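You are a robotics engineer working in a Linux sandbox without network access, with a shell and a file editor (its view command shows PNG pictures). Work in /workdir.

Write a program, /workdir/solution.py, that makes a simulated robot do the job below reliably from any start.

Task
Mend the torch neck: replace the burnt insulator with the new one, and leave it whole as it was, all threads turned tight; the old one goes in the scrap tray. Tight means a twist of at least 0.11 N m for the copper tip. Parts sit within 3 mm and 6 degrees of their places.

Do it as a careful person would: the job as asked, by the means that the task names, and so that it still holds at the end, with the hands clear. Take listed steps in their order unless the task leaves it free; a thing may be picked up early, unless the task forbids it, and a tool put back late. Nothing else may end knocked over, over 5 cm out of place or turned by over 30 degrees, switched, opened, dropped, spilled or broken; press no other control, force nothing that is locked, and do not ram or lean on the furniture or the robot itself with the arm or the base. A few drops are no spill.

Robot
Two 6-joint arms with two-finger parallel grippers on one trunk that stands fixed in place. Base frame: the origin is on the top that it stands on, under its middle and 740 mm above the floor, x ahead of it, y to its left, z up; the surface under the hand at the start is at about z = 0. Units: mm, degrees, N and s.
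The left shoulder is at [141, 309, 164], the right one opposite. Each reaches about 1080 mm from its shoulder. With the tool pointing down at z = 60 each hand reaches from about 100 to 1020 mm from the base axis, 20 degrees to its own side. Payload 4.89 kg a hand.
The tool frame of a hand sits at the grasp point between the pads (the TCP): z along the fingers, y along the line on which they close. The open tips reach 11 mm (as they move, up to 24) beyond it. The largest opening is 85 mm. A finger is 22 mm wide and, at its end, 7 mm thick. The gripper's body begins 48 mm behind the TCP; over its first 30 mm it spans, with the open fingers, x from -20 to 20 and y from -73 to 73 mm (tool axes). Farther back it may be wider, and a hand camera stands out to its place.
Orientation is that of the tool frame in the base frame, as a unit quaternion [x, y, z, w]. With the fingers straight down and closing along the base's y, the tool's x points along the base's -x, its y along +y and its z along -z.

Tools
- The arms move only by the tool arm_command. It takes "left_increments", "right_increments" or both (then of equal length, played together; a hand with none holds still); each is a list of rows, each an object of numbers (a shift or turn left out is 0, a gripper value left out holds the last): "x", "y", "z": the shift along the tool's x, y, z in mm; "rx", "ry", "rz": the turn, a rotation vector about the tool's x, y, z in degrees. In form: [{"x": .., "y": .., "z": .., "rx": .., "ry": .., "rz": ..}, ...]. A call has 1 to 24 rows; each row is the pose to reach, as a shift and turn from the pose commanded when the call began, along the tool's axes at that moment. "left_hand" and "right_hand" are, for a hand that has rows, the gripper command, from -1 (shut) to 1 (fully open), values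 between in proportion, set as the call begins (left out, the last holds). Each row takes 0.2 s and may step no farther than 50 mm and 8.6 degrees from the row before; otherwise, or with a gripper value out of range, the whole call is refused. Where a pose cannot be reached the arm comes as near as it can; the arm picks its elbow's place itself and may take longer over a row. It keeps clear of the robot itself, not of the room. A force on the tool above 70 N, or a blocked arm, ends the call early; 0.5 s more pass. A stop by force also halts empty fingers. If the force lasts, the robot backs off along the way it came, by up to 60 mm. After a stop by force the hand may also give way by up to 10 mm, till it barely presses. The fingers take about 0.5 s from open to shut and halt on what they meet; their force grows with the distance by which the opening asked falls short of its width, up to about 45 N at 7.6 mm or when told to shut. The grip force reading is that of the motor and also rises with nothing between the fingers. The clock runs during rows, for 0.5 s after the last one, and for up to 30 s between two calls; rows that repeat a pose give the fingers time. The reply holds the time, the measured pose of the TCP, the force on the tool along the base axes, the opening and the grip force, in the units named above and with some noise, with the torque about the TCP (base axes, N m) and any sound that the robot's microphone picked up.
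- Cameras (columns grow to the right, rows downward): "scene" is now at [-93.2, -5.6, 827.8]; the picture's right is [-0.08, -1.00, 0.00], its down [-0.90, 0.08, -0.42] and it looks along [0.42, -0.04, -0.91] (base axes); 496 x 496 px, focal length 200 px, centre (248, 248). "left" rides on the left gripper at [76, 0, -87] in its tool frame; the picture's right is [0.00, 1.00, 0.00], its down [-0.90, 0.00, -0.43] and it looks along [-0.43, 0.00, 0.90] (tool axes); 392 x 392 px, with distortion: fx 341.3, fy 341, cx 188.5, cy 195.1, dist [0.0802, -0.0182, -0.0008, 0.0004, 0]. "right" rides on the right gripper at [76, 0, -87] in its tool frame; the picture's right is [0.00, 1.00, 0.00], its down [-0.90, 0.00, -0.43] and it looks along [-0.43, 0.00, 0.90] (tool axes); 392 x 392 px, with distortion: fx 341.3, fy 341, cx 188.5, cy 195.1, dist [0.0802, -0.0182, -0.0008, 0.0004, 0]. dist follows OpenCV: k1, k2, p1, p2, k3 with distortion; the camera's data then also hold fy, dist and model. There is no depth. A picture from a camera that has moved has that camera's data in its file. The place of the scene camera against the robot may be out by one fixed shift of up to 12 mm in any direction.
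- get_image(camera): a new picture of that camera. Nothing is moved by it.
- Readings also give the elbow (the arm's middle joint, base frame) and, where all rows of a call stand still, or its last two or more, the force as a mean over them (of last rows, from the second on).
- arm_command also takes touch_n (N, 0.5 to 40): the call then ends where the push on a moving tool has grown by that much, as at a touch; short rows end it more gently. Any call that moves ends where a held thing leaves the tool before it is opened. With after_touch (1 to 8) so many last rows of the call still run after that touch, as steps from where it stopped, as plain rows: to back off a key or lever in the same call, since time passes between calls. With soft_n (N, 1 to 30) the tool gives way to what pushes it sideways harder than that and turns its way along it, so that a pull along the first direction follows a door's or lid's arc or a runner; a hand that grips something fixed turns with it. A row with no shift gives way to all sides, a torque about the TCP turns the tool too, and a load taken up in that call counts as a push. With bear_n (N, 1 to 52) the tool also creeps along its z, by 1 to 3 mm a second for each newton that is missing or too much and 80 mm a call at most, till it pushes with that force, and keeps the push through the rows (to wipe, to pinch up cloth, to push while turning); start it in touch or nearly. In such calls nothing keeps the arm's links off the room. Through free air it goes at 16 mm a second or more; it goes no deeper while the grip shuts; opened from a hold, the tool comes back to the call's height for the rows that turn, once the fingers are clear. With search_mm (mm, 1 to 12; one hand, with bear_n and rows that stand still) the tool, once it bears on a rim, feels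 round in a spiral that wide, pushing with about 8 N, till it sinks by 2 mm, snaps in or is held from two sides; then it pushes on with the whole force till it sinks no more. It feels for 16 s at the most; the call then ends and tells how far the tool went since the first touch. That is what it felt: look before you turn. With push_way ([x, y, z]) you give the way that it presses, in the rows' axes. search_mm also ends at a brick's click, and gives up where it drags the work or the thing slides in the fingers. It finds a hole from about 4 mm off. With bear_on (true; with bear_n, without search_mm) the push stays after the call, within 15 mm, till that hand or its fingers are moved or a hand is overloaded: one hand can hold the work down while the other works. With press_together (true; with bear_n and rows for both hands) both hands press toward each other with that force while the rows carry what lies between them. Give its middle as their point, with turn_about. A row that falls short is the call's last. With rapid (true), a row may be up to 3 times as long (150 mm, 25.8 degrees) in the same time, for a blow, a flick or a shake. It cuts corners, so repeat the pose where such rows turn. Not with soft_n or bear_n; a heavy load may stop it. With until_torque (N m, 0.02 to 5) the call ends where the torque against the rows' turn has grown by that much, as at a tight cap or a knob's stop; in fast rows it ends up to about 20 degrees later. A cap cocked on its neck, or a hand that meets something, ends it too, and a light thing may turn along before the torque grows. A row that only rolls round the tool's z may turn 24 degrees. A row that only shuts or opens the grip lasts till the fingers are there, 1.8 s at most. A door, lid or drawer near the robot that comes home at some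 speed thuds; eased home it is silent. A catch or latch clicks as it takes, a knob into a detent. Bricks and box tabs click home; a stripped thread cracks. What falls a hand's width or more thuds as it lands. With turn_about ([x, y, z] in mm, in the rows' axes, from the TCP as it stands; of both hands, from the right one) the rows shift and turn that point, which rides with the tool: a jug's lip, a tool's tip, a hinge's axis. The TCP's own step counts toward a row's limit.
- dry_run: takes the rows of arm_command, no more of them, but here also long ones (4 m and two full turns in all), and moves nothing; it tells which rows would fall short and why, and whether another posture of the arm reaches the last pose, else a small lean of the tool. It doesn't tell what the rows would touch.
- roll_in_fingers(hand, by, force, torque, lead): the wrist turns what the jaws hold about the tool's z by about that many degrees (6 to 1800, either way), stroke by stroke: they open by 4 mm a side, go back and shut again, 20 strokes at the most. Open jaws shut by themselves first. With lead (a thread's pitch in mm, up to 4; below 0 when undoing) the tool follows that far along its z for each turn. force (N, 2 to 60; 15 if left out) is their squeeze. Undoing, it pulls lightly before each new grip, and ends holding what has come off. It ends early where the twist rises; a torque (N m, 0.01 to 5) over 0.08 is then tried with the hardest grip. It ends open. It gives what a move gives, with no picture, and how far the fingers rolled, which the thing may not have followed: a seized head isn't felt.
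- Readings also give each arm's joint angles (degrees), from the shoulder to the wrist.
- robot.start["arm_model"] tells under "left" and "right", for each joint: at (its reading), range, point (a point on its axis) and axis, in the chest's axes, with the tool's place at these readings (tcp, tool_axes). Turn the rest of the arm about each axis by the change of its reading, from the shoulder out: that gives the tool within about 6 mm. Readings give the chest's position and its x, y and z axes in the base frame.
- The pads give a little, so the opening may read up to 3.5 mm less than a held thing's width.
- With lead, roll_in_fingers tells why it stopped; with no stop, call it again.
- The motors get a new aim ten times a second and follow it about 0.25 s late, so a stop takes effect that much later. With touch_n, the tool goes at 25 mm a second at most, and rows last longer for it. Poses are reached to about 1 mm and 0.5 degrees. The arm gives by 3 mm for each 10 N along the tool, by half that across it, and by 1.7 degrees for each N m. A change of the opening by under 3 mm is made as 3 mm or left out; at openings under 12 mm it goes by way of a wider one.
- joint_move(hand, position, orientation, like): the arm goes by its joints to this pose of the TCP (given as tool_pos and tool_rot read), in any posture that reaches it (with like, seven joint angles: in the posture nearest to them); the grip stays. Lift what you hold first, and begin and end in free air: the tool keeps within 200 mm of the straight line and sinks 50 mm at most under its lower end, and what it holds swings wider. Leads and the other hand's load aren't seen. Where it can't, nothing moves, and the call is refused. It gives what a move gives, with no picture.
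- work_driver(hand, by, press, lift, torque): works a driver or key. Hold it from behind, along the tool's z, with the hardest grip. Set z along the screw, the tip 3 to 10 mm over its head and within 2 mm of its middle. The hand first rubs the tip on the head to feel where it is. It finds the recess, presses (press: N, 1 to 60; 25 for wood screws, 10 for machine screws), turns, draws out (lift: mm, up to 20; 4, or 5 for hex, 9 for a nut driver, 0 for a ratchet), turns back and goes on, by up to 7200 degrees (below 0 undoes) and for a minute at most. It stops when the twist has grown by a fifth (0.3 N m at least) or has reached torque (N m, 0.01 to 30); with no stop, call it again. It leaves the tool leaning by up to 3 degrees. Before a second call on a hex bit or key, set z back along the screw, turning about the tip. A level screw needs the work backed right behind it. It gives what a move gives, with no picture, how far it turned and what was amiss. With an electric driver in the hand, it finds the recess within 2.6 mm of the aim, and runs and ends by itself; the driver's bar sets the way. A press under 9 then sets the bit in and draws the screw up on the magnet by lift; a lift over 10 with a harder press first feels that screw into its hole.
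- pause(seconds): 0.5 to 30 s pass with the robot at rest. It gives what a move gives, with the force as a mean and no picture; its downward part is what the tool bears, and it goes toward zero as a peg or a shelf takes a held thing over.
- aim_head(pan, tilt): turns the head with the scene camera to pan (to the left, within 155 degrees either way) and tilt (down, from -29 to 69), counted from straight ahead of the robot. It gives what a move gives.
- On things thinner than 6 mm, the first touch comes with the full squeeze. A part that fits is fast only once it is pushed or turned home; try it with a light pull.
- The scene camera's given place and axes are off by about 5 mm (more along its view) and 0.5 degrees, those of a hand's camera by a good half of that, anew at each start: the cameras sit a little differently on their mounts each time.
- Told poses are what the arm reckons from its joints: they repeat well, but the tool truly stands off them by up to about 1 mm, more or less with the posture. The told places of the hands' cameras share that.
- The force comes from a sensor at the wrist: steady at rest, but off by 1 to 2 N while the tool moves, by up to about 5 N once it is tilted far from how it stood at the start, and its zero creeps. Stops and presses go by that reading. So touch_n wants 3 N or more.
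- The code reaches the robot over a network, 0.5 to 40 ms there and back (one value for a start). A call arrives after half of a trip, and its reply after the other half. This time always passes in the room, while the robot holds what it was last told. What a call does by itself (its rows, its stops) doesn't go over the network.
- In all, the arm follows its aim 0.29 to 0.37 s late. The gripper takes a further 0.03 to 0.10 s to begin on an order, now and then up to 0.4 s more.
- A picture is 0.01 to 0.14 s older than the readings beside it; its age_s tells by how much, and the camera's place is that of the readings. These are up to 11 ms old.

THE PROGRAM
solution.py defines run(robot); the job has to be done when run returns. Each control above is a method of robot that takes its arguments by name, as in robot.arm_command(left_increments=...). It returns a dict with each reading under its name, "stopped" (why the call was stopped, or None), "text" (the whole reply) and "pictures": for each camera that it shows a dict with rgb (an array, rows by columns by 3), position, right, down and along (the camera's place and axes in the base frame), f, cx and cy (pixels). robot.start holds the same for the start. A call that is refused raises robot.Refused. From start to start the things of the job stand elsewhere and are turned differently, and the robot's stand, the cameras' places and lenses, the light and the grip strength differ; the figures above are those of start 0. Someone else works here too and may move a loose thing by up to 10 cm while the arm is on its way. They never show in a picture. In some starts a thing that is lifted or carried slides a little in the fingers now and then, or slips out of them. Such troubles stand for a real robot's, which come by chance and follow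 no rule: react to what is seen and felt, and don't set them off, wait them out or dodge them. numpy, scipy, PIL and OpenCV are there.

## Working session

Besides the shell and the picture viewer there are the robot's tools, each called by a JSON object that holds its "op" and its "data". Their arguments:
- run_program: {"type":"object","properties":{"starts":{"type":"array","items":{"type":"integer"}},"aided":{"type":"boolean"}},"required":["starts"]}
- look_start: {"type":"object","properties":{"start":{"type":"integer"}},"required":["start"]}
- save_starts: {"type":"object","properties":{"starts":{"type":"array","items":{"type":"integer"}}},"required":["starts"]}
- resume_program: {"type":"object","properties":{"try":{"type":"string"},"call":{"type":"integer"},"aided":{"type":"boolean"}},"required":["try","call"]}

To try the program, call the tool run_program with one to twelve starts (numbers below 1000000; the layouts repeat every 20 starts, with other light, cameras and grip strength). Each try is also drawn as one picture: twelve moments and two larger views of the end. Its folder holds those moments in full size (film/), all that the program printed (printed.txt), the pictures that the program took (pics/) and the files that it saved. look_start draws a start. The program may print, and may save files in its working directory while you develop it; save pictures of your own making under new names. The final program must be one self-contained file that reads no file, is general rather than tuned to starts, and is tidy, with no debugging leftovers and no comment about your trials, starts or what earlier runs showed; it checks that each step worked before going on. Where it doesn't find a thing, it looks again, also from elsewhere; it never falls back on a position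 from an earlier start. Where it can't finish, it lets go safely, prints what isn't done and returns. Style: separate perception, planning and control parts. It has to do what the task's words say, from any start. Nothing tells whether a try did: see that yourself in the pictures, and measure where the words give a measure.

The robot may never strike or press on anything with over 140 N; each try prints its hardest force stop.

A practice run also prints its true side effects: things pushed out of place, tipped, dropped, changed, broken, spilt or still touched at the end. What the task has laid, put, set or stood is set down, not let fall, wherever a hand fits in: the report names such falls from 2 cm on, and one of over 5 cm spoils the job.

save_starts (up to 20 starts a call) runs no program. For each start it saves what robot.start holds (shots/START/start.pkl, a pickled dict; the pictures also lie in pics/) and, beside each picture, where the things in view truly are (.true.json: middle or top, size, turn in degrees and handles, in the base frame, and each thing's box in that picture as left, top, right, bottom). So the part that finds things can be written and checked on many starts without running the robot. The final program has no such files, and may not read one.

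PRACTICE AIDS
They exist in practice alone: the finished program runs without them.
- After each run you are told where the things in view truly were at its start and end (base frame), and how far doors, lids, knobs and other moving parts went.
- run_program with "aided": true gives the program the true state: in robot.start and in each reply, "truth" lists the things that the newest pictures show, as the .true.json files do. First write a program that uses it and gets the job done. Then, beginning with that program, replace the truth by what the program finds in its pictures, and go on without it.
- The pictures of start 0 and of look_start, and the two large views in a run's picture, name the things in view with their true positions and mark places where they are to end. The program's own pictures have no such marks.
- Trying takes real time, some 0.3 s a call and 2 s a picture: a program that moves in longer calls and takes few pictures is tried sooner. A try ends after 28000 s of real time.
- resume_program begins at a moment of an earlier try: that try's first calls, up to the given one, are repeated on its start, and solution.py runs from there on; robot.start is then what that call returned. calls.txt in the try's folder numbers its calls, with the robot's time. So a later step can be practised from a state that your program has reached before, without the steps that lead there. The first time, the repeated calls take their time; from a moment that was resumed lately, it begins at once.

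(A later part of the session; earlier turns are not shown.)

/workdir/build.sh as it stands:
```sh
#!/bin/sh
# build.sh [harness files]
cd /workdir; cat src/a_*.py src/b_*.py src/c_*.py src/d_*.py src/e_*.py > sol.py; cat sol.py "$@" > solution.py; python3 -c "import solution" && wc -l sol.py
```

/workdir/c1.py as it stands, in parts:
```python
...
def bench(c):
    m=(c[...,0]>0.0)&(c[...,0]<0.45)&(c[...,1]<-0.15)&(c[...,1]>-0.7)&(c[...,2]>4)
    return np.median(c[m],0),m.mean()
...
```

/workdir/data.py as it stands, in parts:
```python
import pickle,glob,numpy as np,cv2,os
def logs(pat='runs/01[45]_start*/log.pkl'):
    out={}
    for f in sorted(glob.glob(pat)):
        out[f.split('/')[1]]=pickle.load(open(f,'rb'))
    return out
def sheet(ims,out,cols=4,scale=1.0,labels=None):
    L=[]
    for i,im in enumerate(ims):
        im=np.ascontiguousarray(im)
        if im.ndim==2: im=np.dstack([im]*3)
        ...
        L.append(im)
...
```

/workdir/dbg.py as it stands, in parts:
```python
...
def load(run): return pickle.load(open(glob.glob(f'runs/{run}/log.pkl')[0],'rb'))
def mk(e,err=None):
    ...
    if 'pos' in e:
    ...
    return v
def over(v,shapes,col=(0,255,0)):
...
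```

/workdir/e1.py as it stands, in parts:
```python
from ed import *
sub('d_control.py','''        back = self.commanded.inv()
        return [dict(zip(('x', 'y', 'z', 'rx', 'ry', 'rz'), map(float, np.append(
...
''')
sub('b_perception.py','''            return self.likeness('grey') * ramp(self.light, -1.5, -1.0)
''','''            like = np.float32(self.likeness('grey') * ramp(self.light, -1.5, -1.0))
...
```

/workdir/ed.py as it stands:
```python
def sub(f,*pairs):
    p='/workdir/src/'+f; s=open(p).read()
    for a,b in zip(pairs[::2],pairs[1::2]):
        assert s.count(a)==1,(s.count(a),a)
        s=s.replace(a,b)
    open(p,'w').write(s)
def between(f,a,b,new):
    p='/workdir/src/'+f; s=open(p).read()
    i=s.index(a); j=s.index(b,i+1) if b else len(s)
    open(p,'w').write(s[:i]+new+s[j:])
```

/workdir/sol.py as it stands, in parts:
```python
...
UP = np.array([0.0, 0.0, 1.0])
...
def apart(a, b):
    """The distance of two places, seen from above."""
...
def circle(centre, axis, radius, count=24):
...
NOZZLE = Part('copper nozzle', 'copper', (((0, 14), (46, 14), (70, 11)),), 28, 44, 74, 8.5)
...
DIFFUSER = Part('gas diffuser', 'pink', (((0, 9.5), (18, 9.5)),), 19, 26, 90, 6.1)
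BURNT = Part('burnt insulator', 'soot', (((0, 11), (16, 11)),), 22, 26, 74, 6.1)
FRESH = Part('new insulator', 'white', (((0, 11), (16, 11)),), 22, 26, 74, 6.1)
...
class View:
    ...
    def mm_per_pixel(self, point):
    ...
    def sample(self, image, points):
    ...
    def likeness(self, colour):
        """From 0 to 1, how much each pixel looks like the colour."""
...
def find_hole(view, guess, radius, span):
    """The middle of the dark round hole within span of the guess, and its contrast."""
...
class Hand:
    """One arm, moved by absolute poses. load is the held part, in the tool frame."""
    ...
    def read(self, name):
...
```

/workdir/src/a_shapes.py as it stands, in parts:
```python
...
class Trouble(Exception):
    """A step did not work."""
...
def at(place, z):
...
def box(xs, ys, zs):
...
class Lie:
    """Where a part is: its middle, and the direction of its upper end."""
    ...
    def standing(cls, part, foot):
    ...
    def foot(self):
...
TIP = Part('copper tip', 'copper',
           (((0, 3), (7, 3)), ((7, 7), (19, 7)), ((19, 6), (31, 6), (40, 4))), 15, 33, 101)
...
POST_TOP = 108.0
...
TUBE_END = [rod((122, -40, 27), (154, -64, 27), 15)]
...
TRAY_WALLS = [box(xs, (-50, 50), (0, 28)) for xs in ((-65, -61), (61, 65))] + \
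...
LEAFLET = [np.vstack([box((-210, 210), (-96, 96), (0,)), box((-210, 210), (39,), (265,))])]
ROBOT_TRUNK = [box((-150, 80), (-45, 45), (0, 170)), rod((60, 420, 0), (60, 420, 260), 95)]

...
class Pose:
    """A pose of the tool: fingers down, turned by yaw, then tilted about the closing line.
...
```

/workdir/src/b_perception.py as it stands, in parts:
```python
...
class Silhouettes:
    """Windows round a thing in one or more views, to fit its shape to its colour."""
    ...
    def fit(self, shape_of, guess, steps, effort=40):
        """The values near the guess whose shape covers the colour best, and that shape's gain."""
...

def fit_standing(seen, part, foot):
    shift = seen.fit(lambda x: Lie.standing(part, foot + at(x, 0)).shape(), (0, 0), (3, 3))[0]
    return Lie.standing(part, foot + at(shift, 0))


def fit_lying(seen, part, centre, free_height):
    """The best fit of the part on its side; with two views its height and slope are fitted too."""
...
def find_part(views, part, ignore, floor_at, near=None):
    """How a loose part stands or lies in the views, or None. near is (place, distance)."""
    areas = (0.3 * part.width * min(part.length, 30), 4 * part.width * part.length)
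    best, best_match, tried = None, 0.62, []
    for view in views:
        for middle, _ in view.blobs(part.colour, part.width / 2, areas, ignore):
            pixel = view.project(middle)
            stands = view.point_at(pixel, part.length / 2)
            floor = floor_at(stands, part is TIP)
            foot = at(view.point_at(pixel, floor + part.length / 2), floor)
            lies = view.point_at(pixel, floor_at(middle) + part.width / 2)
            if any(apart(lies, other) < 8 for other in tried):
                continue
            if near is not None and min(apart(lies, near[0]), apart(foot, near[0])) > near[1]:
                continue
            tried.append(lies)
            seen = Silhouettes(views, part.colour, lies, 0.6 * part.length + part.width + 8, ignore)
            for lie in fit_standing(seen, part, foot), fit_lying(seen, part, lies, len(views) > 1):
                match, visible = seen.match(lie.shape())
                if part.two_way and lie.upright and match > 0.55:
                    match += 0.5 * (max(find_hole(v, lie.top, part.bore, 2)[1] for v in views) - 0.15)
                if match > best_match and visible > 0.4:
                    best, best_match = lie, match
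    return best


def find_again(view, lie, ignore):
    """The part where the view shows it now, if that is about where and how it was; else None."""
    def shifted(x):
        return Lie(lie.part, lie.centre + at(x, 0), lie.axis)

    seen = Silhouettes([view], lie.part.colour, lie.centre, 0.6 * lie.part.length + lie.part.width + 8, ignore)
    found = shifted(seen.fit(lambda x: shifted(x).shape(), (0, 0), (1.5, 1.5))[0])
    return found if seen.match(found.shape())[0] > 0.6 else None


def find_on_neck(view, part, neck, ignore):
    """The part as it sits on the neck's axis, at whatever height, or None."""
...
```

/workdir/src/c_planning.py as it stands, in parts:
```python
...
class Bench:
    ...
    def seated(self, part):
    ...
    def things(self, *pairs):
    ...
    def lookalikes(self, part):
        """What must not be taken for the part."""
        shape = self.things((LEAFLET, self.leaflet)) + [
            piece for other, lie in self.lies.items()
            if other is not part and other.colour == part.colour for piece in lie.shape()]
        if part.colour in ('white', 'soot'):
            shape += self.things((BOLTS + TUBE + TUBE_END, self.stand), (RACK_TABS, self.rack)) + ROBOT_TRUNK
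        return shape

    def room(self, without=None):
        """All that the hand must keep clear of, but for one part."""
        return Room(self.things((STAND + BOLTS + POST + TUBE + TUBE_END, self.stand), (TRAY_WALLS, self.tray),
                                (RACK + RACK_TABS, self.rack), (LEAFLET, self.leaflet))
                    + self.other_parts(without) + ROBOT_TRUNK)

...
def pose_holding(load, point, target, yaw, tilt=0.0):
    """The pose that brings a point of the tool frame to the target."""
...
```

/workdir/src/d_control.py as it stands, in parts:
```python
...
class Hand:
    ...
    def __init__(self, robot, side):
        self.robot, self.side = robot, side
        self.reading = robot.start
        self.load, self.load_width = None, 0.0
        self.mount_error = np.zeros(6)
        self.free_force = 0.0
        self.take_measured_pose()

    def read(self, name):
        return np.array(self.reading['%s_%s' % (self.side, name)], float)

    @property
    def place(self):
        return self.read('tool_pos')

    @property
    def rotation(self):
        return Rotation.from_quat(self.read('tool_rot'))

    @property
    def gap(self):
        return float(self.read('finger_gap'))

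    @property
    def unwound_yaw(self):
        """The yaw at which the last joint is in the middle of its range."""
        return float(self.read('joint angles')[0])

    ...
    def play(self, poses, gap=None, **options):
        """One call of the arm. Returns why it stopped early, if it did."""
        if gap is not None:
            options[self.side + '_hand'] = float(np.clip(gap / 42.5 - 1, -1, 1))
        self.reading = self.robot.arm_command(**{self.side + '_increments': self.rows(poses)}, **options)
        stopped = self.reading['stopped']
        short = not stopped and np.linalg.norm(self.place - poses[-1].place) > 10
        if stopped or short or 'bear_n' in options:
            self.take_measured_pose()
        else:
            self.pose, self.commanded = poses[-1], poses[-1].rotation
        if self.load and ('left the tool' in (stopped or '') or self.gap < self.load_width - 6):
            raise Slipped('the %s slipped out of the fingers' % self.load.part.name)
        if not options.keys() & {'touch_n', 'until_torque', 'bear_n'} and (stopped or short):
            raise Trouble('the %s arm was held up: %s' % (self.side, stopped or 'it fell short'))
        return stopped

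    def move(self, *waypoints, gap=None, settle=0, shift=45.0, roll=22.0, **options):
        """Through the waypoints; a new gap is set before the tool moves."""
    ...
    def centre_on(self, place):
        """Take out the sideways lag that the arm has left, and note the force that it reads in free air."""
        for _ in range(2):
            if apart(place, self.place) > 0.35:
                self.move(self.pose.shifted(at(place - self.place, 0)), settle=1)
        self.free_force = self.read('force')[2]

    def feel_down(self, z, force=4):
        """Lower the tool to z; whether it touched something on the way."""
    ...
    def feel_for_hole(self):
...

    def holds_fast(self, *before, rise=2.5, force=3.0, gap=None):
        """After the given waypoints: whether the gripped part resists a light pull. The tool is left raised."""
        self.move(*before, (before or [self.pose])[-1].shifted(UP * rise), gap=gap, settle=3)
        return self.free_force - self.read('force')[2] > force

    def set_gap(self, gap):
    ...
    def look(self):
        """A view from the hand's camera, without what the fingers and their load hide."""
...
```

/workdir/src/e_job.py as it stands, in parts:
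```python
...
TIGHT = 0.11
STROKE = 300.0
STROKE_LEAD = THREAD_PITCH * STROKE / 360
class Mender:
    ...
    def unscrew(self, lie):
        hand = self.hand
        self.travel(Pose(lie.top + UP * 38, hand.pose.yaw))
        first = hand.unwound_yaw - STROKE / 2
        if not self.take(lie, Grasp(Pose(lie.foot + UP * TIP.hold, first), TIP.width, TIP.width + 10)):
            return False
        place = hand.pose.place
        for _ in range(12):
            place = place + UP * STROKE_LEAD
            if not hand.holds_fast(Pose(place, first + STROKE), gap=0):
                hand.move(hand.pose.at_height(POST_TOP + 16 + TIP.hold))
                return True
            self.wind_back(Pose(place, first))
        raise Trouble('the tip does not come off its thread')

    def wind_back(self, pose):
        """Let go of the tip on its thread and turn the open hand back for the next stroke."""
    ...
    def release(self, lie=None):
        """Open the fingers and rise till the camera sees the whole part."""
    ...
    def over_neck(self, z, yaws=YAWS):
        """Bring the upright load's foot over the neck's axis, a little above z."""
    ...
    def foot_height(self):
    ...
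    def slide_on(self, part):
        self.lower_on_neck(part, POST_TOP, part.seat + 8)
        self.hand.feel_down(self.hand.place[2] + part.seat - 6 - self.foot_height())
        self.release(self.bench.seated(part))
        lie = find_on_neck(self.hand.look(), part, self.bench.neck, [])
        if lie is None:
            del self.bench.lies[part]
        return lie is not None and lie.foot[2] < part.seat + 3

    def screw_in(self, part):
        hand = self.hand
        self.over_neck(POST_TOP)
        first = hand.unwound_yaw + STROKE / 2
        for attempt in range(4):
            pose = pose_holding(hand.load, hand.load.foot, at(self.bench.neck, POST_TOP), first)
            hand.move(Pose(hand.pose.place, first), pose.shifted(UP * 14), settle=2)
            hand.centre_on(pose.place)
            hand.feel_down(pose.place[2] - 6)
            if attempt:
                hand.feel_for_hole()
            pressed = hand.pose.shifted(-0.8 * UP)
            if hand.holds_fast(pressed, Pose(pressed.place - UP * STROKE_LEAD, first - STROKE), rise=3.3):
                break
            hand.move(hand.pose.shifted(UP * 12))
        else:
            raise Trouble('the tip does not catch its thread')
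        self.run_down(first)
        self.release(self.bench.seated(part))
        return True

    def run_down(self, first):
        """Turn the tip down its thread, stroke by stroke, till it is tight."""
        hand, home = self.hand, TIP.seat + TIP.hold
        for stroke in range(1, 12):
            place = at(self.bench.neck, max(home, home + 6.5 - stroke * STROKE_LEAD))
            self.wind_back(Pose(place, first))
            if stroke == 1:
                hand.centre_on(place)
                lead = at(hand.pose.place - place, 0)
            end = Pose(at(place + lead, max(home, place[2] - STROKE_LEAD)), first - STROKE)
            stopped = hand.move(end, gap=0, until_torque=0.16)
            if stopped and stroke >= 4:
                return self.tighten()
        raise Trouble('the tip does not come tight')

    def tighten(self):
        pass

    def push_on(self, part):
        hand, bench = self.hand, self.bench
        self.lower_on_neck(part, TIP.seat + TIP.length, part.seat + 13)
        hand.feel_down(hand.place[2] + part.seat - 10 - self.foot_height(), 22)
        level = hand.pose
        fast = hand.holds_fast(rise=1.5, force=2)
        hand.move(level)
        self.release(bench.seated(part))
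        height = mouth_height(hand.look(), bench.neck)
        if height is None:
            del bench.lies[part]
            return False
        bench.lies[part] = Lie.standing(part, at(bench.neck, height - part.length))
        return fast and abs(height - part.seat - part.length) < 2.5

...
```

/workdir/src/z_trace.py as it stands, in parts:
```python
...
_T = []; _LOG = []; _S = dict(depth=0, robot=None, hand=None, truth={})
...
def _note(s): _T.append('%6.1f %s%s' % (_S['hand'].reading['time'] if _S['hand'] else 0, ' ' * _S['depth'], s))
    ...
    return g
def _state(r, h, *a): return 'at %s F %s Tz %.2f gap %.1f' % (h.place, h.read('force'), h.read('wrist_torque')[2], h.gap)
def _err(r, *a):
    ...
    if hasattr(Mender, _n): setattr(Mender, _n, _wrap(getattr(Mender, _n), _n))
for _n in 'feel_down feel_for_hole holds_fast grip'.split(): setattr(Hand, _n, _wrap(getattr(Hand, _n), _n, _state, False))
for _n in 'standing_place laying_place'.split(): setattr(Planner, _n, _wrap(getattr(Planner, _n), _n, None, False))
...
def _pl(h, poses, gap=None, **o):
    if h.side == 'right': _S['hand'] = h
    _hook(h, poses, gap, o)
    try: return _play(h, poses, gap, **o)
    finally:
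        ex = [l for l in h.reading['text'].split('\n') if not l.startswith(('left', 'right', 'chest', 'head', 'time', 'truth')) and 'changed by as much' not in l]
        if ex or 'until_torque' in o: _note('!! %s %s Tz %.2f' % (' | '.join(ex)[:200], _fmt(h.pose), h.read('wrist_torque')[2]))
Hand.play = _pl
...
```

View /workdir/my/a.png

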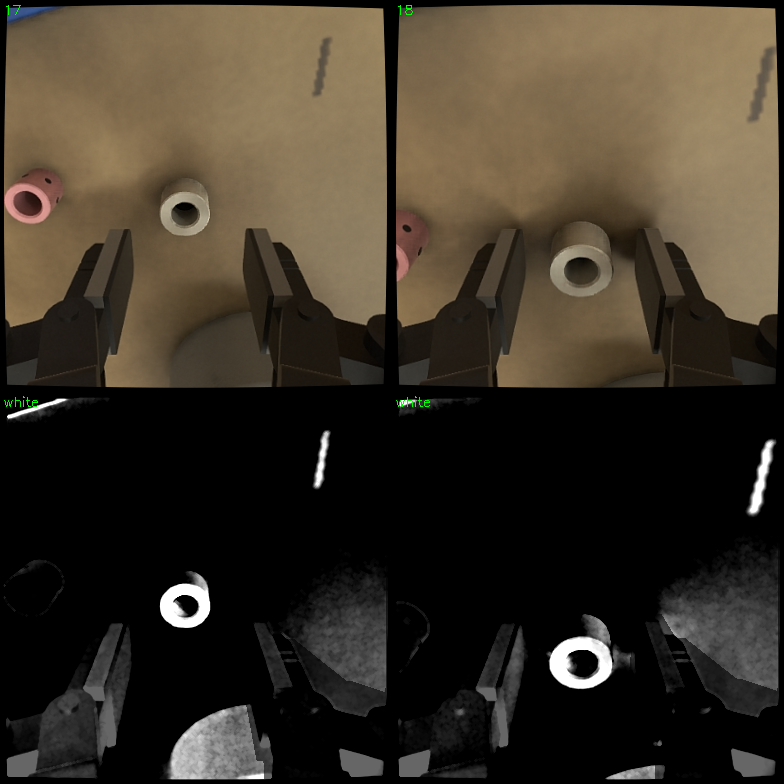

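{"op": "resume_program", "data": {"try": "019_start0", "call": 192, "aided": true}}

```text
start 0: the program ran to its end; ended at 365 s after 56 calls; force stops 0; side effects: neck tip is still touched; picture: runs/020_start0/film.png
truly, at the start (base frame, mm): copper nozzle middle [155.0, 145.0, 109.0], turned -90.0 degrees; neck scrap top [172.0, -90.0, 4.0], turned 168.0 degrees; leaflet middle [507.0, 315.0, 133.0], turned -92.0 degrees
truly, at the end (base frame, mm): new insulator middle [155.0, 145.0, 82.0], turned -107.0 degrees; gas diffuser middle [155.0, 145.0, 99.0], turned -91.0 degrees; copper tip middle [155.0, 145.0, 121.0], turned 156.0 degrees; copper nozzle middle [165.0, 249.0, 35.0], turned -90.0 degrees; neck scrap top [172.0, -90.0, 4.0], turned 168.0 degrees; scrap tray middle [172.0, -90.0, 14.0], turned 168.0 degrees; leaflet middle [507.0, 315.0, 133.0], turned -92.0 degrees
truly, parts that move: ball valve lever turns from 90 (shut) to 0 (open) degrees: 0 at the start, 0 to 0 on the way, 0 at the end
start yaw 156.6 Tz -0.050 gf 45.0 gap 14.8 tip 165.0 121.0
  released yaw 156.6 Tz 0.010 gf 0.1 gap 24.4 tip 165.0 121.0
slow40 yaw 127.0 Tz 0.180 gf 44.7 gap 14.8 tip 149.0 121.0
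  released yaw 127.0 Tz 0.000 gf 0.1 gap 24.4 tip 149.0 121.0
slow60 yaw 107.0 Tz 0.190 gf 44.2 gap 14.8 tip 147.0 121.0
  released yaw 107.0 Tz 0.010 gf 0.0 gap 24.0 tip 147.0 121.0
mid120 yaw 47.0 Tz 0.140 gf 44.5 gap 14.8 tip 146.0 121.0
  released yaw 47.0 Tz 0.000 gf 0.0 gap 24.4 tip 146.0 121.0
fast200 yaw -33.0 Tz 0.210 gf 44.9 gap 14.8 tip 145.0 121.0
  released yaw -33.0 Tz 0.010 gf 0.0 gap 24.4 tip 145.0 121.0
['time: 331.1', 'fingers rolled: 0.0', 'strokes: 2', 'stopped: the twist at the wrist rose to the torque asked for']
roll 0.15 yaw 166.3 Tz 0.010 gf 0.0 gap 22.3 tip 145.0 121.0
['time: 343.3', 'fingers rolled: 0.0', 'strokes: 2', 'stopped: the twist at the wrist rose to the torque asked for']
roll 0.20 yaw 153.8 Tz 0.010 gf 0.1 gap 22.3 tip 145.0 121.0
['time: 352.7', 'fingers rolled: 90.0', 'strokes: 2']
roll 0.30 yaw 63.6 Tz 0.010 gf 0.0 gap 22.3 tip 144.0 121.0
back yaw 67.6 Tz -0.130 gf 44.7 gap 14.8 tip 145.0 121.0
back yaw 71.6 Tz -0.200 gf 44.8 gap 14.8 tip 145.0 121.0
back yaw 75.6 Tz -0.150 gf 45.2 gap 14.8 tip 146.0 121.0
back yaw 79.6 Tz -0.120 gf 44.6 gap 14.8 tip 146.0 121.0
back yaw 83.6 Tz -0.090 gf 44.9 gap 14.8 tip 147.0 121.0
back yaw 87.6 Tz -0.090 gf 44.9 gap 14.8 tip 147.0 121.0
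back yaw 91.6 Tz -0.120 gf 44.6 gap 14.8 tip 148.0 121.0
back yaw 95.6 Tz -0.140 gf 45.0 gap 14.8 tip 148.0 121.0
back yaw 99.6 Tz -0.150 gf 44.3 gap 14.8 tip 152.0 121.0
back yaw 103.6 Tz -0.080 gf 44.3 gap 14.8 tip 156.0 121.0
real 104 sim 365
```

```bash
cd /workdir; cat > src/x_cmd.py <<'EOF'
def _m(robot):
    h=Hand(robot,'right'); _S['hand']=h
    def cmd(tag,rows,**k):
        r=robot.arm_command(right_increments=rows,**k); h.reading=r
        print(tag,h.place,h.read('force'),'|'.join(l for l in r['text'].split('\n') if not l.startswith(('left','right_','chest','head','truth')))[:200])
    cmd('still',[{}]*3)
    for k in range(2):
        cmd('pull touch',[{'z':-4},{'z':-8},{'z':-8}],touch_n=5); cmd('still',[{}]*3)
    cmd('pull 12',[{'z':-12}]); cmd('still',[{}]*3); cmd('back 12',[{'z':12}]); cmd('still',[{}]*3)
    cmd('open',[{}]*2,right_hand=0); cmd('up',[{'z':-45*k} for k in range(1,6)])
    cmd('far',[{'x':45*k} for k in range(1,25)]); cmd('still',[{}]*3); cmd('back',[{'x':-45*k} for k in range(1,4)])
_main=_m
EOF
./build.sh src/z_trace.py src/x_cmd.py
```

```text
1421 sol.py
```

{"op": "resume_program", "data": {"try": "019_start0", "call": 192, "aided": true}}

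```text
start 0: the program ran to its end; ended at 297 s after 14 calls; force stops 1, the hardest at 70 N; side effects: none; picture: runs/021_start0/film.png
truly, at the start (base frame, mm): copper nozzle middle [155.0, 145.0, 109.0], turned -90.0 degrees; neck scrap top [172.0, -90.0, 4.0], turned 168.0 degrees; leaflet middle [507.0, 315.0, 133.0], turned -92.0 degrees
truly, at the end (base frame, mm): new insulator middle [155.0, 145.0, 82.0], turned -106.0 degrees; gas diffuser middle [155.0, 145.0, 99.0], turned -90.0 degrees; copper tip middle [155.0, 145.0, 121.0], turned 165.0 degrees; copper nozzle middle [165.0, 249.0, 35.0], turned -90.0 degrees; burnt insulator middle [170.0, -89.0, 12.0], turned -90.0 degrees; neck scrap top [172.0, -90.0, 4.0], turned 168.0 degrees; leaflet middle [507.0, 315.0, 133.0], turned -92.0 degrees
still [155.  145.2 134.6] [ 0.4 -1.1  0.2] time: 280.7|right joints allow a turn about the tool's z of: [260.0, -80.0]
pull touch [155.  145.2 134.6] [-0.5 -1.5 -0.3] time: 281.7|right joints allow a turn about the tool's z of: [260.0, -80.0]|stopped in row 2 (right hand): the force on the tool changed by as much as was asked; the commanded pose now lies on the row
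still [155.  145.2 134.6] [-0.6 -0.9 -0.2] time: 282.9|right joints allow a turn about the tool's z of: [260.0, -80.0]
pull touch [155.  145.2 134.6] [-0.5 -1.  -0.5] time: 283.9|right joints allow a turn about the tool's z of: [260.0, -80.0]|stopped in row 2 (right hand): the force on the tool changed by as much as was asked; the commanded pose now lies on the row
still [155.  145.2 134.6] [-0.3 -0.8 -0.3] time: 285.1|right joints allow a turn about the tool's z of: [260.0, -80.0]
pull 12 [155.  145.2 134.6] [  2.8   7.4 -28.8] time: 285.9|right joints allow a turn about the tool's z of: [260.0, -80.0]
still [155.  145.2 134.6] [  2.8   7.3 -28.6] time: 287.2|right joints allow a turn about the tool's z of: [260.0, -80.0]
back 12 [155.  145.2 134.6] [-0.4 -0.7  0. ] time: 288.0|right joints allow a turn about the tool's z of: [260.0, -80.0]
still [155.  145.2 134.6] [-0.1 -0.7  0.2] time: 289.2|right joints allow a turn about the tool's z of: [260.0, -80.0]
open [155.  145.2 134.6] [-0.2 -0.8 -0.2] time: 290.5|right joints allow a turn about the tool's z of: [260.0, -80.0]
up [154.6 146.1 359.7] [ 0.1 -0.3 -1. ] time: 292.1|right joints allow a turn about the tool's z of: [260.0, -80.0]
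far [556.3 -22.7 360.5] [-1.7  0.  -0.2] time: 294.9|right joints allow a turn about the tool's z of: [300.0, -40.0]|stops so far: 1, the hardest at 70 N|stopped in row 12 (right hand): the force on the tool passed its limit at 70 N (the rea
still [555.9 -22.5 360.4] [-1.4  0.5 -1.1] time: 296.1|right joints allow a turn about the tool's z of: [300.0, -40.0]|stops so far: 1, the hardest at 70 N
back [431.4  29.8 361.7] [ 0.1 -0.3 -1. ] time: 297.3|right joints allow a turn about the tool's z of: [290.0, -50.0]|stops so far: 1, the hardest at 70 N
real 20 sim 297
```

```bash
cd /workdir; ls runs/021_start0/ runs/021_start0/film; grep -h "commanded pose now lies" runs/019_start0/* 2>/dev/null | head -2 | cut -c1-500
```

```text
runs/021_start0/:
calls.txt
film
film.png
log.pkl
printed.txt
solution.py
trace.txt

runs/021_start0/film:
00_278s.png
01_278s.png
02_278s.png
03_295s.png
04_295s.png
05_295s.png
06_295s.png
07_295s.png
08_295s.png
09_297s.png
10_297s.png
11_297s.png
```

View /workdir/runs/021_start0/film.png

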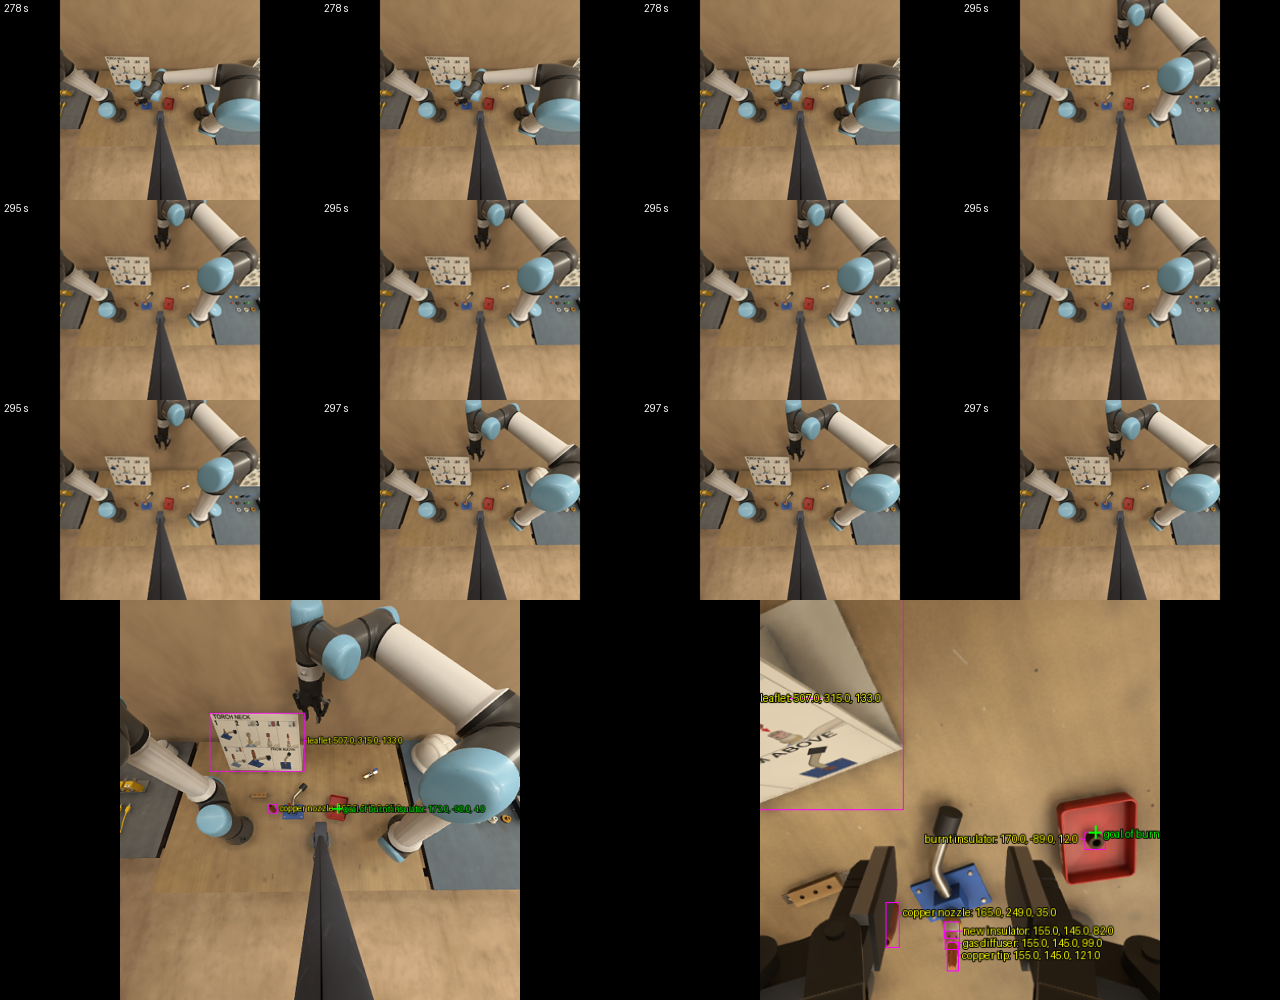

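```bash
cd /workdir; cat > t4.py <<'EOF'
from dbg import *
ims=[];lab=[]
for run,neck in (('019_start0',(155,145)),('019_start12',(255,45)),('019_start13',(305,145)),('017_start2',(255,95))):
    l=load(run)
    for i in (0,7):
        v=mk(l[i]); 
        g=[np.array([[neck[0]+dx,neck[1]-700,0],[neck[0]+dx,neck[1]+700,0]],float) for dx in (400,500,600)]
        g+=[np.array([[neck[0]-400,neck[1]+dy,0],[neck[0]+600,neck[1]+dy,0]],float) for dy in (-600,-400,400)]
        ims.append(cv2.resize(over(v,[[p] for p in g]),(392,392))); lab.append(run[4:])
sheet(ims,'my/a.png',4,1,lab)
EOF
python3 t4.py
```

```text
(no output)
```

View /workdir/my/a.png

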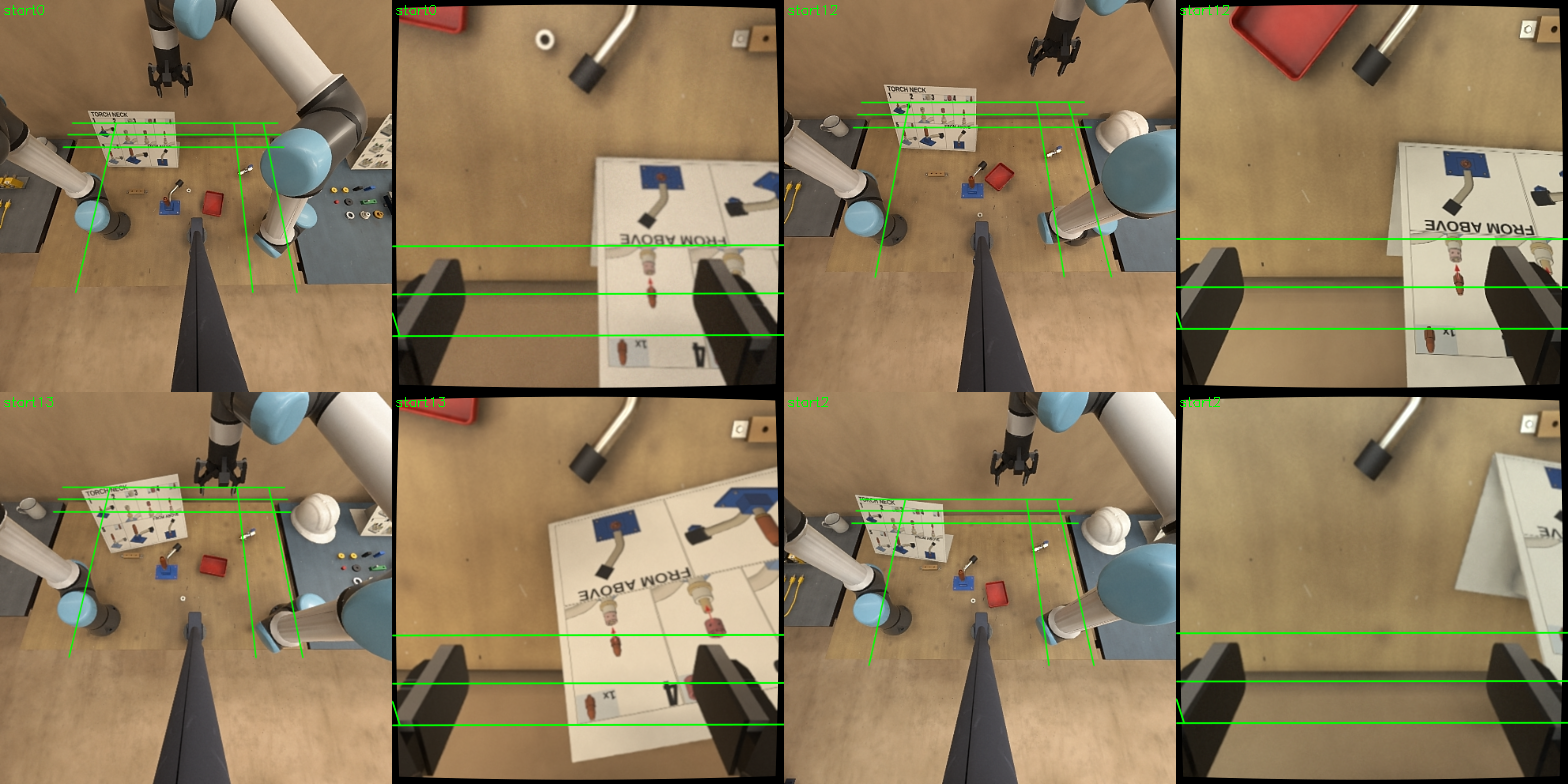

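```bash
cd /workdir; cat > t5.py <<'EOF'
from dbg import *
import collections
R=collections.defaultdict(list)
for run in sorted(glob.glob('runs/01[679]_*')):
    l=load(run[5:])
    for i,e in enumerate(l):
        if 'pos' not in e or i<5: continue
        v=None
        for P in (FRESH,DIFFUSER,BURNT,NOZZLE):
            t=e['truth'].get(P.name)
            if not t or abs(t['tilt'])>5: continue
            c=np.array(t['centre'],float)
            if c[2]>50 or (e['gap']<30 and apart(c,e['pos'])<5): continue
            v=v or mk(e); top=c+UP*P.length/2
            if v.sample(v.valid,circle(top,UP,12)).min()<.9: continue
            h,con=find_hole(v,top+[2,-2,0],P.bore,5)
            rim=v.sample(v.likeness(P.colour),circle(h,UP,(P.bore+P.outline[-1][-1][1])/2)).mean()
            R[P.name,v.mm_per_pixel(top)>0.8].append((con,rim,apart(h,top),run[5:],i))
for k,r in R.items():
    a=np.array([x[:3] for x in r]); print(k,len(r),'con',np.percentile(a[:,0],[0,10,50]),'rim',np.percentile(a[:,1],[0,10,50]),'err',np.percentile(a[:,2],[50,90,100]))
    print('    worst',[(x[3],x[4],round(x[0],2),round(x[1],2)) for x in sorted(r)[:4]])
EOF
python3 t5.py
```

```text
('copper nozzle', np.False_) 18 con [0.51 0.52 0.65] rim [0.52 0.66 0.91] err [1.11 1.78 1.83]
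    worst [('019_start13', 10, 0.51, np.float32(0.77)), ('019_start0', 8, 0.52, np.float32(0.74)), ('019_start0', 23, 0.52, np.float32(0.71)), ('017_start0', 8, 0.54, np.float32(0.93))]
('gas diffuser', np.False_) 19 con [0.34 0.41 0.51] rim [1. 1. 1.] err [0.67 1.37 3.05]
    worst [('019_start0', 19, 0.34, np.float32(1.0)), ('019_start0', 18, 0.41, np.float32(1.0)), ('019_start0', 11, 0.41, np.float32(1.0)), ('019_start14', 19, 0.43, np.float32(1.0))]
('gas diffuser', np.True_) 18 con [0.5  0.52 0.59] rim [0.93 0.95 0.99] err [1.24 1.79 2.27]
    worst [('017_start2', 33, 0.5, np.float32(0.99)), ('016_start2', 16, 0.51, np.float32(0.99)), ('017_start2', 27, 0.52, np.float32(1.0)), ('016_start2', 18, 0.52, np.float32(0.99))]
('new insulator', np.True_) 17 con [0.47 0.5  0.55] rim [1. 1. 1.] err [0.89 2.75 3.22]
    worst [('019_start0', 5, 0.47, np.float32(1.0)), ('017_start0', 5, 0.48, np.float32(1.0)), ('016_start2', 14, 0.51, np.float32(1.0)), ('017_start2', 27, 0.52, np.float32(1.0))]
('burnt insulator', np.True_) 18 con [0.4  0.43 0.51] rim [0.91 0.95 1.  ] err [0.58 1.16 1.76]
    worst [('016_start2', 18, 0.4, np.float32(1.0)), ('017_start2', 33, 0.42, np.float32(1.0)), ('017_start2', 27, 0.44, np.float32(1.0)), ('019_start0', 14, 0.45, np.float32(1.0))]
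('burnt insulator', np.False_) 3 con [0.47 0.47 0.47] rim [0.94 0.94 0.94] err [0.27 0.74 0.85]
    worst [('016_start2', 24, 0.47, np.float32(0.94)), ('016_start2', 15, 0.47, np.float32(0.94)), ('016_start2', 23, 0.63, np.float32(0.97))]
('copper nozzle', np.True_) 11 con [0.59 0.6  0.62] rim [0.36 0.61 0.73] err [0.55 1.55 2.24]
    worst [('017_start2', 39, 0.59, np.float32(0.74)), ('016_start2', 22, 0.6, np.float32(0.73)), ('016_start2', 29, 0.6, np.float32(0.67)), ('016_start2', 28, 0.6, np.float32(0.64))]
('new insulator', np.False_) 31 con [0.32 0.41 0.55] rim [0.99 0.99 1.  ] err [0.65 1.04 1.89]
    worst [('019_start0', 16, 0.32, np.float32(1.0)), ('019_start0', 15, 0.4, np.float32(1.0)), ('019_start13', 18, 0.41, np.float32(1.0)), ('016_start2', 24, 0.41, np.float32(1.0))]
```

```bash
cd /workdir; cat > e2.py <<'EOF'
from ed import *
sub('a_shapes.py','''ROBOT_TRUNK =''','''WALL = [box((470, 600), (-900, 900), (0, 900))]     # behind the bench, counted from the stand
ROBOT_TRUNK =''',
'''    @property
    def two_way(self):
        """Both ends are alike."""
        return self.outline[0][0][1] == self.outline[-1][-1][1]
''','''    @property
    def top_radius(self):
        return self.outline[-1][-1][1]

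    @property
    def two_way(self):
        """Both ends are alike."""
        return self.outline[0][0][1] == self.top_radius
''')
sub('b_perception.py','''def fit_standing(''','''def find_by_bore(view, lie, span):
    """The standing part within span of the given lie, by the dark bore in its upper end; or None."""
    part = lie.part
    if not (part.bore and lie.upright):
        return None
    top, contrast = find_hole(view, lie.top, part.bore, span)
    rim = view.sample(view.likeness(part.colour), circle(top, UP, (part.bore + part.top_radius) / 2))
    return Lie.standing(part, top - UP * part.length) if contrast > 0.25 and rim.mean() > 0.75 else None


def fit_standing(''',
'''            for lie in fit_standing(seen, part, foot), fit_lying(seen, part, lies, len(views) > 1):
                match, visible = seen.match(lie.shape())
                if part.two_way and lie.upright and match > 0.55:
                    match += 0.5 * (max(find_hole(v, lie.top, part.bore, 2)[1] for v in views) - 0.15)
''','''            standing = fit_standing(seen, part, foot)
            certain = find_by_bore(view, standing, 8)
            if certain:
                return certain
            for lie in standing, fit_lying(seen, part, lies, len(views) > 1):
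                match, visible = seen.match(lie.shape())
                if part.two_way and lie.upright:
                    match -= 0.1
''',
'''    seen = Silhouettes([view], lie.part.colour, lie.centre, 0.6 * lie.part.length + lie.part.width + 8, ignore)
    found = shifted(''','''    found = find_by_bore(view, lie, 5)
    if found:
        return found
    seen = Silhouettes([view], lie.part.colour, lie.centre, 0.6 * lie.part.length + lie.part.width + 8, ignore)
    found = shifted(''')
sub('c_planning.py','''        shape = self.things((LEAFLET, self.leaflet)) + [
            piece for other, lie in self.lies.items()
            if other is not part and other.colour == part.colour for piece in lie.shape()]
        if part.colour in ('white', 'soot'):
''','''        twin = {NOZZLE: TIP, TIP: NOZZLE, FRESH: BURNT, BURNT: FRESH}.get(part)
        shape = self.things((LEAFLET, self.leaflet)) + (self.lies[twin].shape() if twin in self.lies else [])
        if part in (FRESH, BURNT):
''','''TUBE + TUBE_END, self.stand), (TRAY_WALLS, self.tray),''','''TUBE + TUBE_END + WALL, self.stand), (TRAY_WALLS, self.tray),''')
sub('d_control.py','''        short = not stopped and np.linalg.norm(self.place - poses[-1].place) > 10
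        if stopped or short or 'bear_n' in options:
''','''        short = np.linalg.norm(self.place - poses[-1].place) > 10
        if stopped or 'bear_n' in options:
''','''    def holds_fast(self, *before, rise=2.5, force=3.0, gap=None):
        """After the given waypoints: whether the gripped part resists a light pull. The tool is left raised."""
        self.move(*before, (before or [self.pose])[-1].shifted(UP * rise), gap=gap, settle=3)
        return self.free_force - self.read('force')[2] > force
''','''    def holds_fast(self):
        """Whether the gripped part resists a pull; one that does not is left raised."""
        return bool(self.move(self.pose.shifted(UP * 8), shift=2.0, settle=1, touch_n=4))

    def resists_tug(self):
        """Whether the gripped part resists a tug that is too light to undo a snap fit."""
        level = self.pose
        self.move(level, settle=1)
        before = self.read('force')[2]
        self.move(level.shifted(UP * 1.5), settle=2)
        pull = before - self.read('force')[2]
        self.move(level)
        return pull > 1.8
''','''        """Take out the sideways lag that the arm has left, and note the force that it reads in free air."""''','''        """Take out the sideways lag that the arm has left."""''',
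'''        self.free_force = self.read('force')[2]
''','','''        self.free_force = 0.0
''','','''    @property
    def unwound_yaw''','''    @property
    def twist(self):
        """The torque, in N m, with which the held part resists being screwed in."""
        return float(self.read('wrist_torque')[2])

    @property
    def unwound_yaw''')
sub('e_job.py','''            if not hand.holds_fast(Pose(place, first + STROKE), gap=0):
''','''            hand.move(Pose(place, first + STROKE), gap=0)
            if not hand.holds_fast():
''','''        hand.feel_down(hand.place[2] + part.seat - 10 - self.foot_height(), 22)
        level = hand.pose
        fast = hand.holds_fast(rise=1.5, force=2)
        hand.move(level)
''','''        hand.feel_down(hand.place[2] + part.seat - 16 - self.foot_height(), 22)
        fast = hand.resists_tug()
''')
between('e_job.py','    def screw_in(','    def push_on(','''    def screw_in(self, part):
        self.over_neck(POST_TOP)
        first = self.hand.unwound_yaw + STROKE / 2
        self.catch_thread(first)
        self.run_down(first)
        self.release(self.bench.seated(part))
        return self.is_seated(part)

    def catch_thread(self, first):
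        """Set the tip on the neck and give it its first turn."""
        hand = self.hand
        for attempt in range(4):
            pose = pose_holding(hand.load, hand.load.foot, at(self.bench.neck, POST_TOP), first)
            hand.move(Pose(hand.pose.place, first), pose.shifted(UP * 14), settle=2)
            hand.centre_on(pose.place)
            hand.feel_down(pose.place[2] - 7)
            if attempt:
                hand.feel_for_hole()
            pressed = Pose(hand.pose.place - 0.8 * UP, first)
            hand.move(pressed, Pose(pressed.place - UP * STROKE_LEAD, first - STROKE))
            if hand.holds_fast():
                return
            hand.move(hand.pose.shifted(UP * 8))
        raise Trouble('the tip does not catch its thread')

    def run_down(self, first):
        """Turn the tip down its thread, stroke by stroke, till it is tight."""
        hand, home = self.hand, TIP.seat + TIP.hold
        self.wind_back(Pose(at(self.bench.neck, POST_TOP + TIP.hold - 2), first))
        hand.centre_on(self.bench.neck)
        place = hand.pose.place
        for _ in range(12):
            place = at(place, max(home, place[2] - STROKE_LEAD))
            stopped = hand.move(Pose(place, first - STROKE), gap=0, until_torque=1.5 * TIGHT)
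            if (stopped or hand.twist > TIGHT / 2) and self.tighten(Pose(place, first)):
                return
            self.wind_back(Pose(place, first))
        raise Trouble('the tip does not come tight')

    def tighten(self, start):
        """Turn on slowly with the hardest grip; whether the measured twist stays above the mark."""
        hand, twists = self.hand, []
        self.wind_back(start)
        zero = hand.twist
        for turn in np.arange(30, STROKE + 1, 30):
            hand.move(Pose(start.place, start.yaw - turn), gap=None if twists else 0, roll=6.0)
            twists.append(hand.twist - zero)
            if len(twists) >= 3 and not TIGHT / 2 < np.median(twists[-3:]) < 1.4 * TIGHT:
                return np.median(twists[-3:]) > TIGHT
        return np.median(twists[-5:]) > TIGHT

''')
sub('e_job.py','''        self.release(self.bench.seated(part))
        lie = find_on_neck(self.hand.look(), part, self.bench.neck, [])
        if lie is None:
            del self.bench.lies[part]
        return lie is not None and lie.foot[2] < part.seat + 3
''','''        self.release(self.bench.seated(part))
        return self.is_seated(part)

    def is_seated(self, part):
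        lie = find_on_neck(self.hand.look(), part, self.bench.neck, [])
        if lie is None:
            del self.bench.lies[part]
        elif lie.foot[2] > part.seat + 3.5:
            self.bench.lies[part] = lie
        return lie is not None and lie.foot[2] <= part.seat + 3.5
''')
sub('z_trace.py',"'feel_down feel_for_hole holds_fast grip'","'feel_down feel_for_hole holds_fast resists_tug grip'","'until_torque' in o: _note(","'until_torque' in o or (h.load and h.load.part is TIP and len(poses) in (5, 6) and gap in (None, 0) and poses[0].yaw != poses[-1].yaw): _note(",
"and 'changed by as much' not in l]","and ('changed by as much' not in l or not _S.setdefault('told', []) and not _S['told'].append(_T.append(l)))]",
"'at %s F %s Tz %.2f gap %.1f' % (h.place, h.read('force'), h.read('wrist_torque')[2], h.gap)","'at %s F %s Tz %.2f gap %.1f gf %.0f' % (h.place, h.read('force'), h.read('wrist_torque')[2], h.gap, h.read('gripper_force'))")
EOF
python3 e2.py; ./build.sh src/z_trace.py
```

```text
1470 sol.py
```

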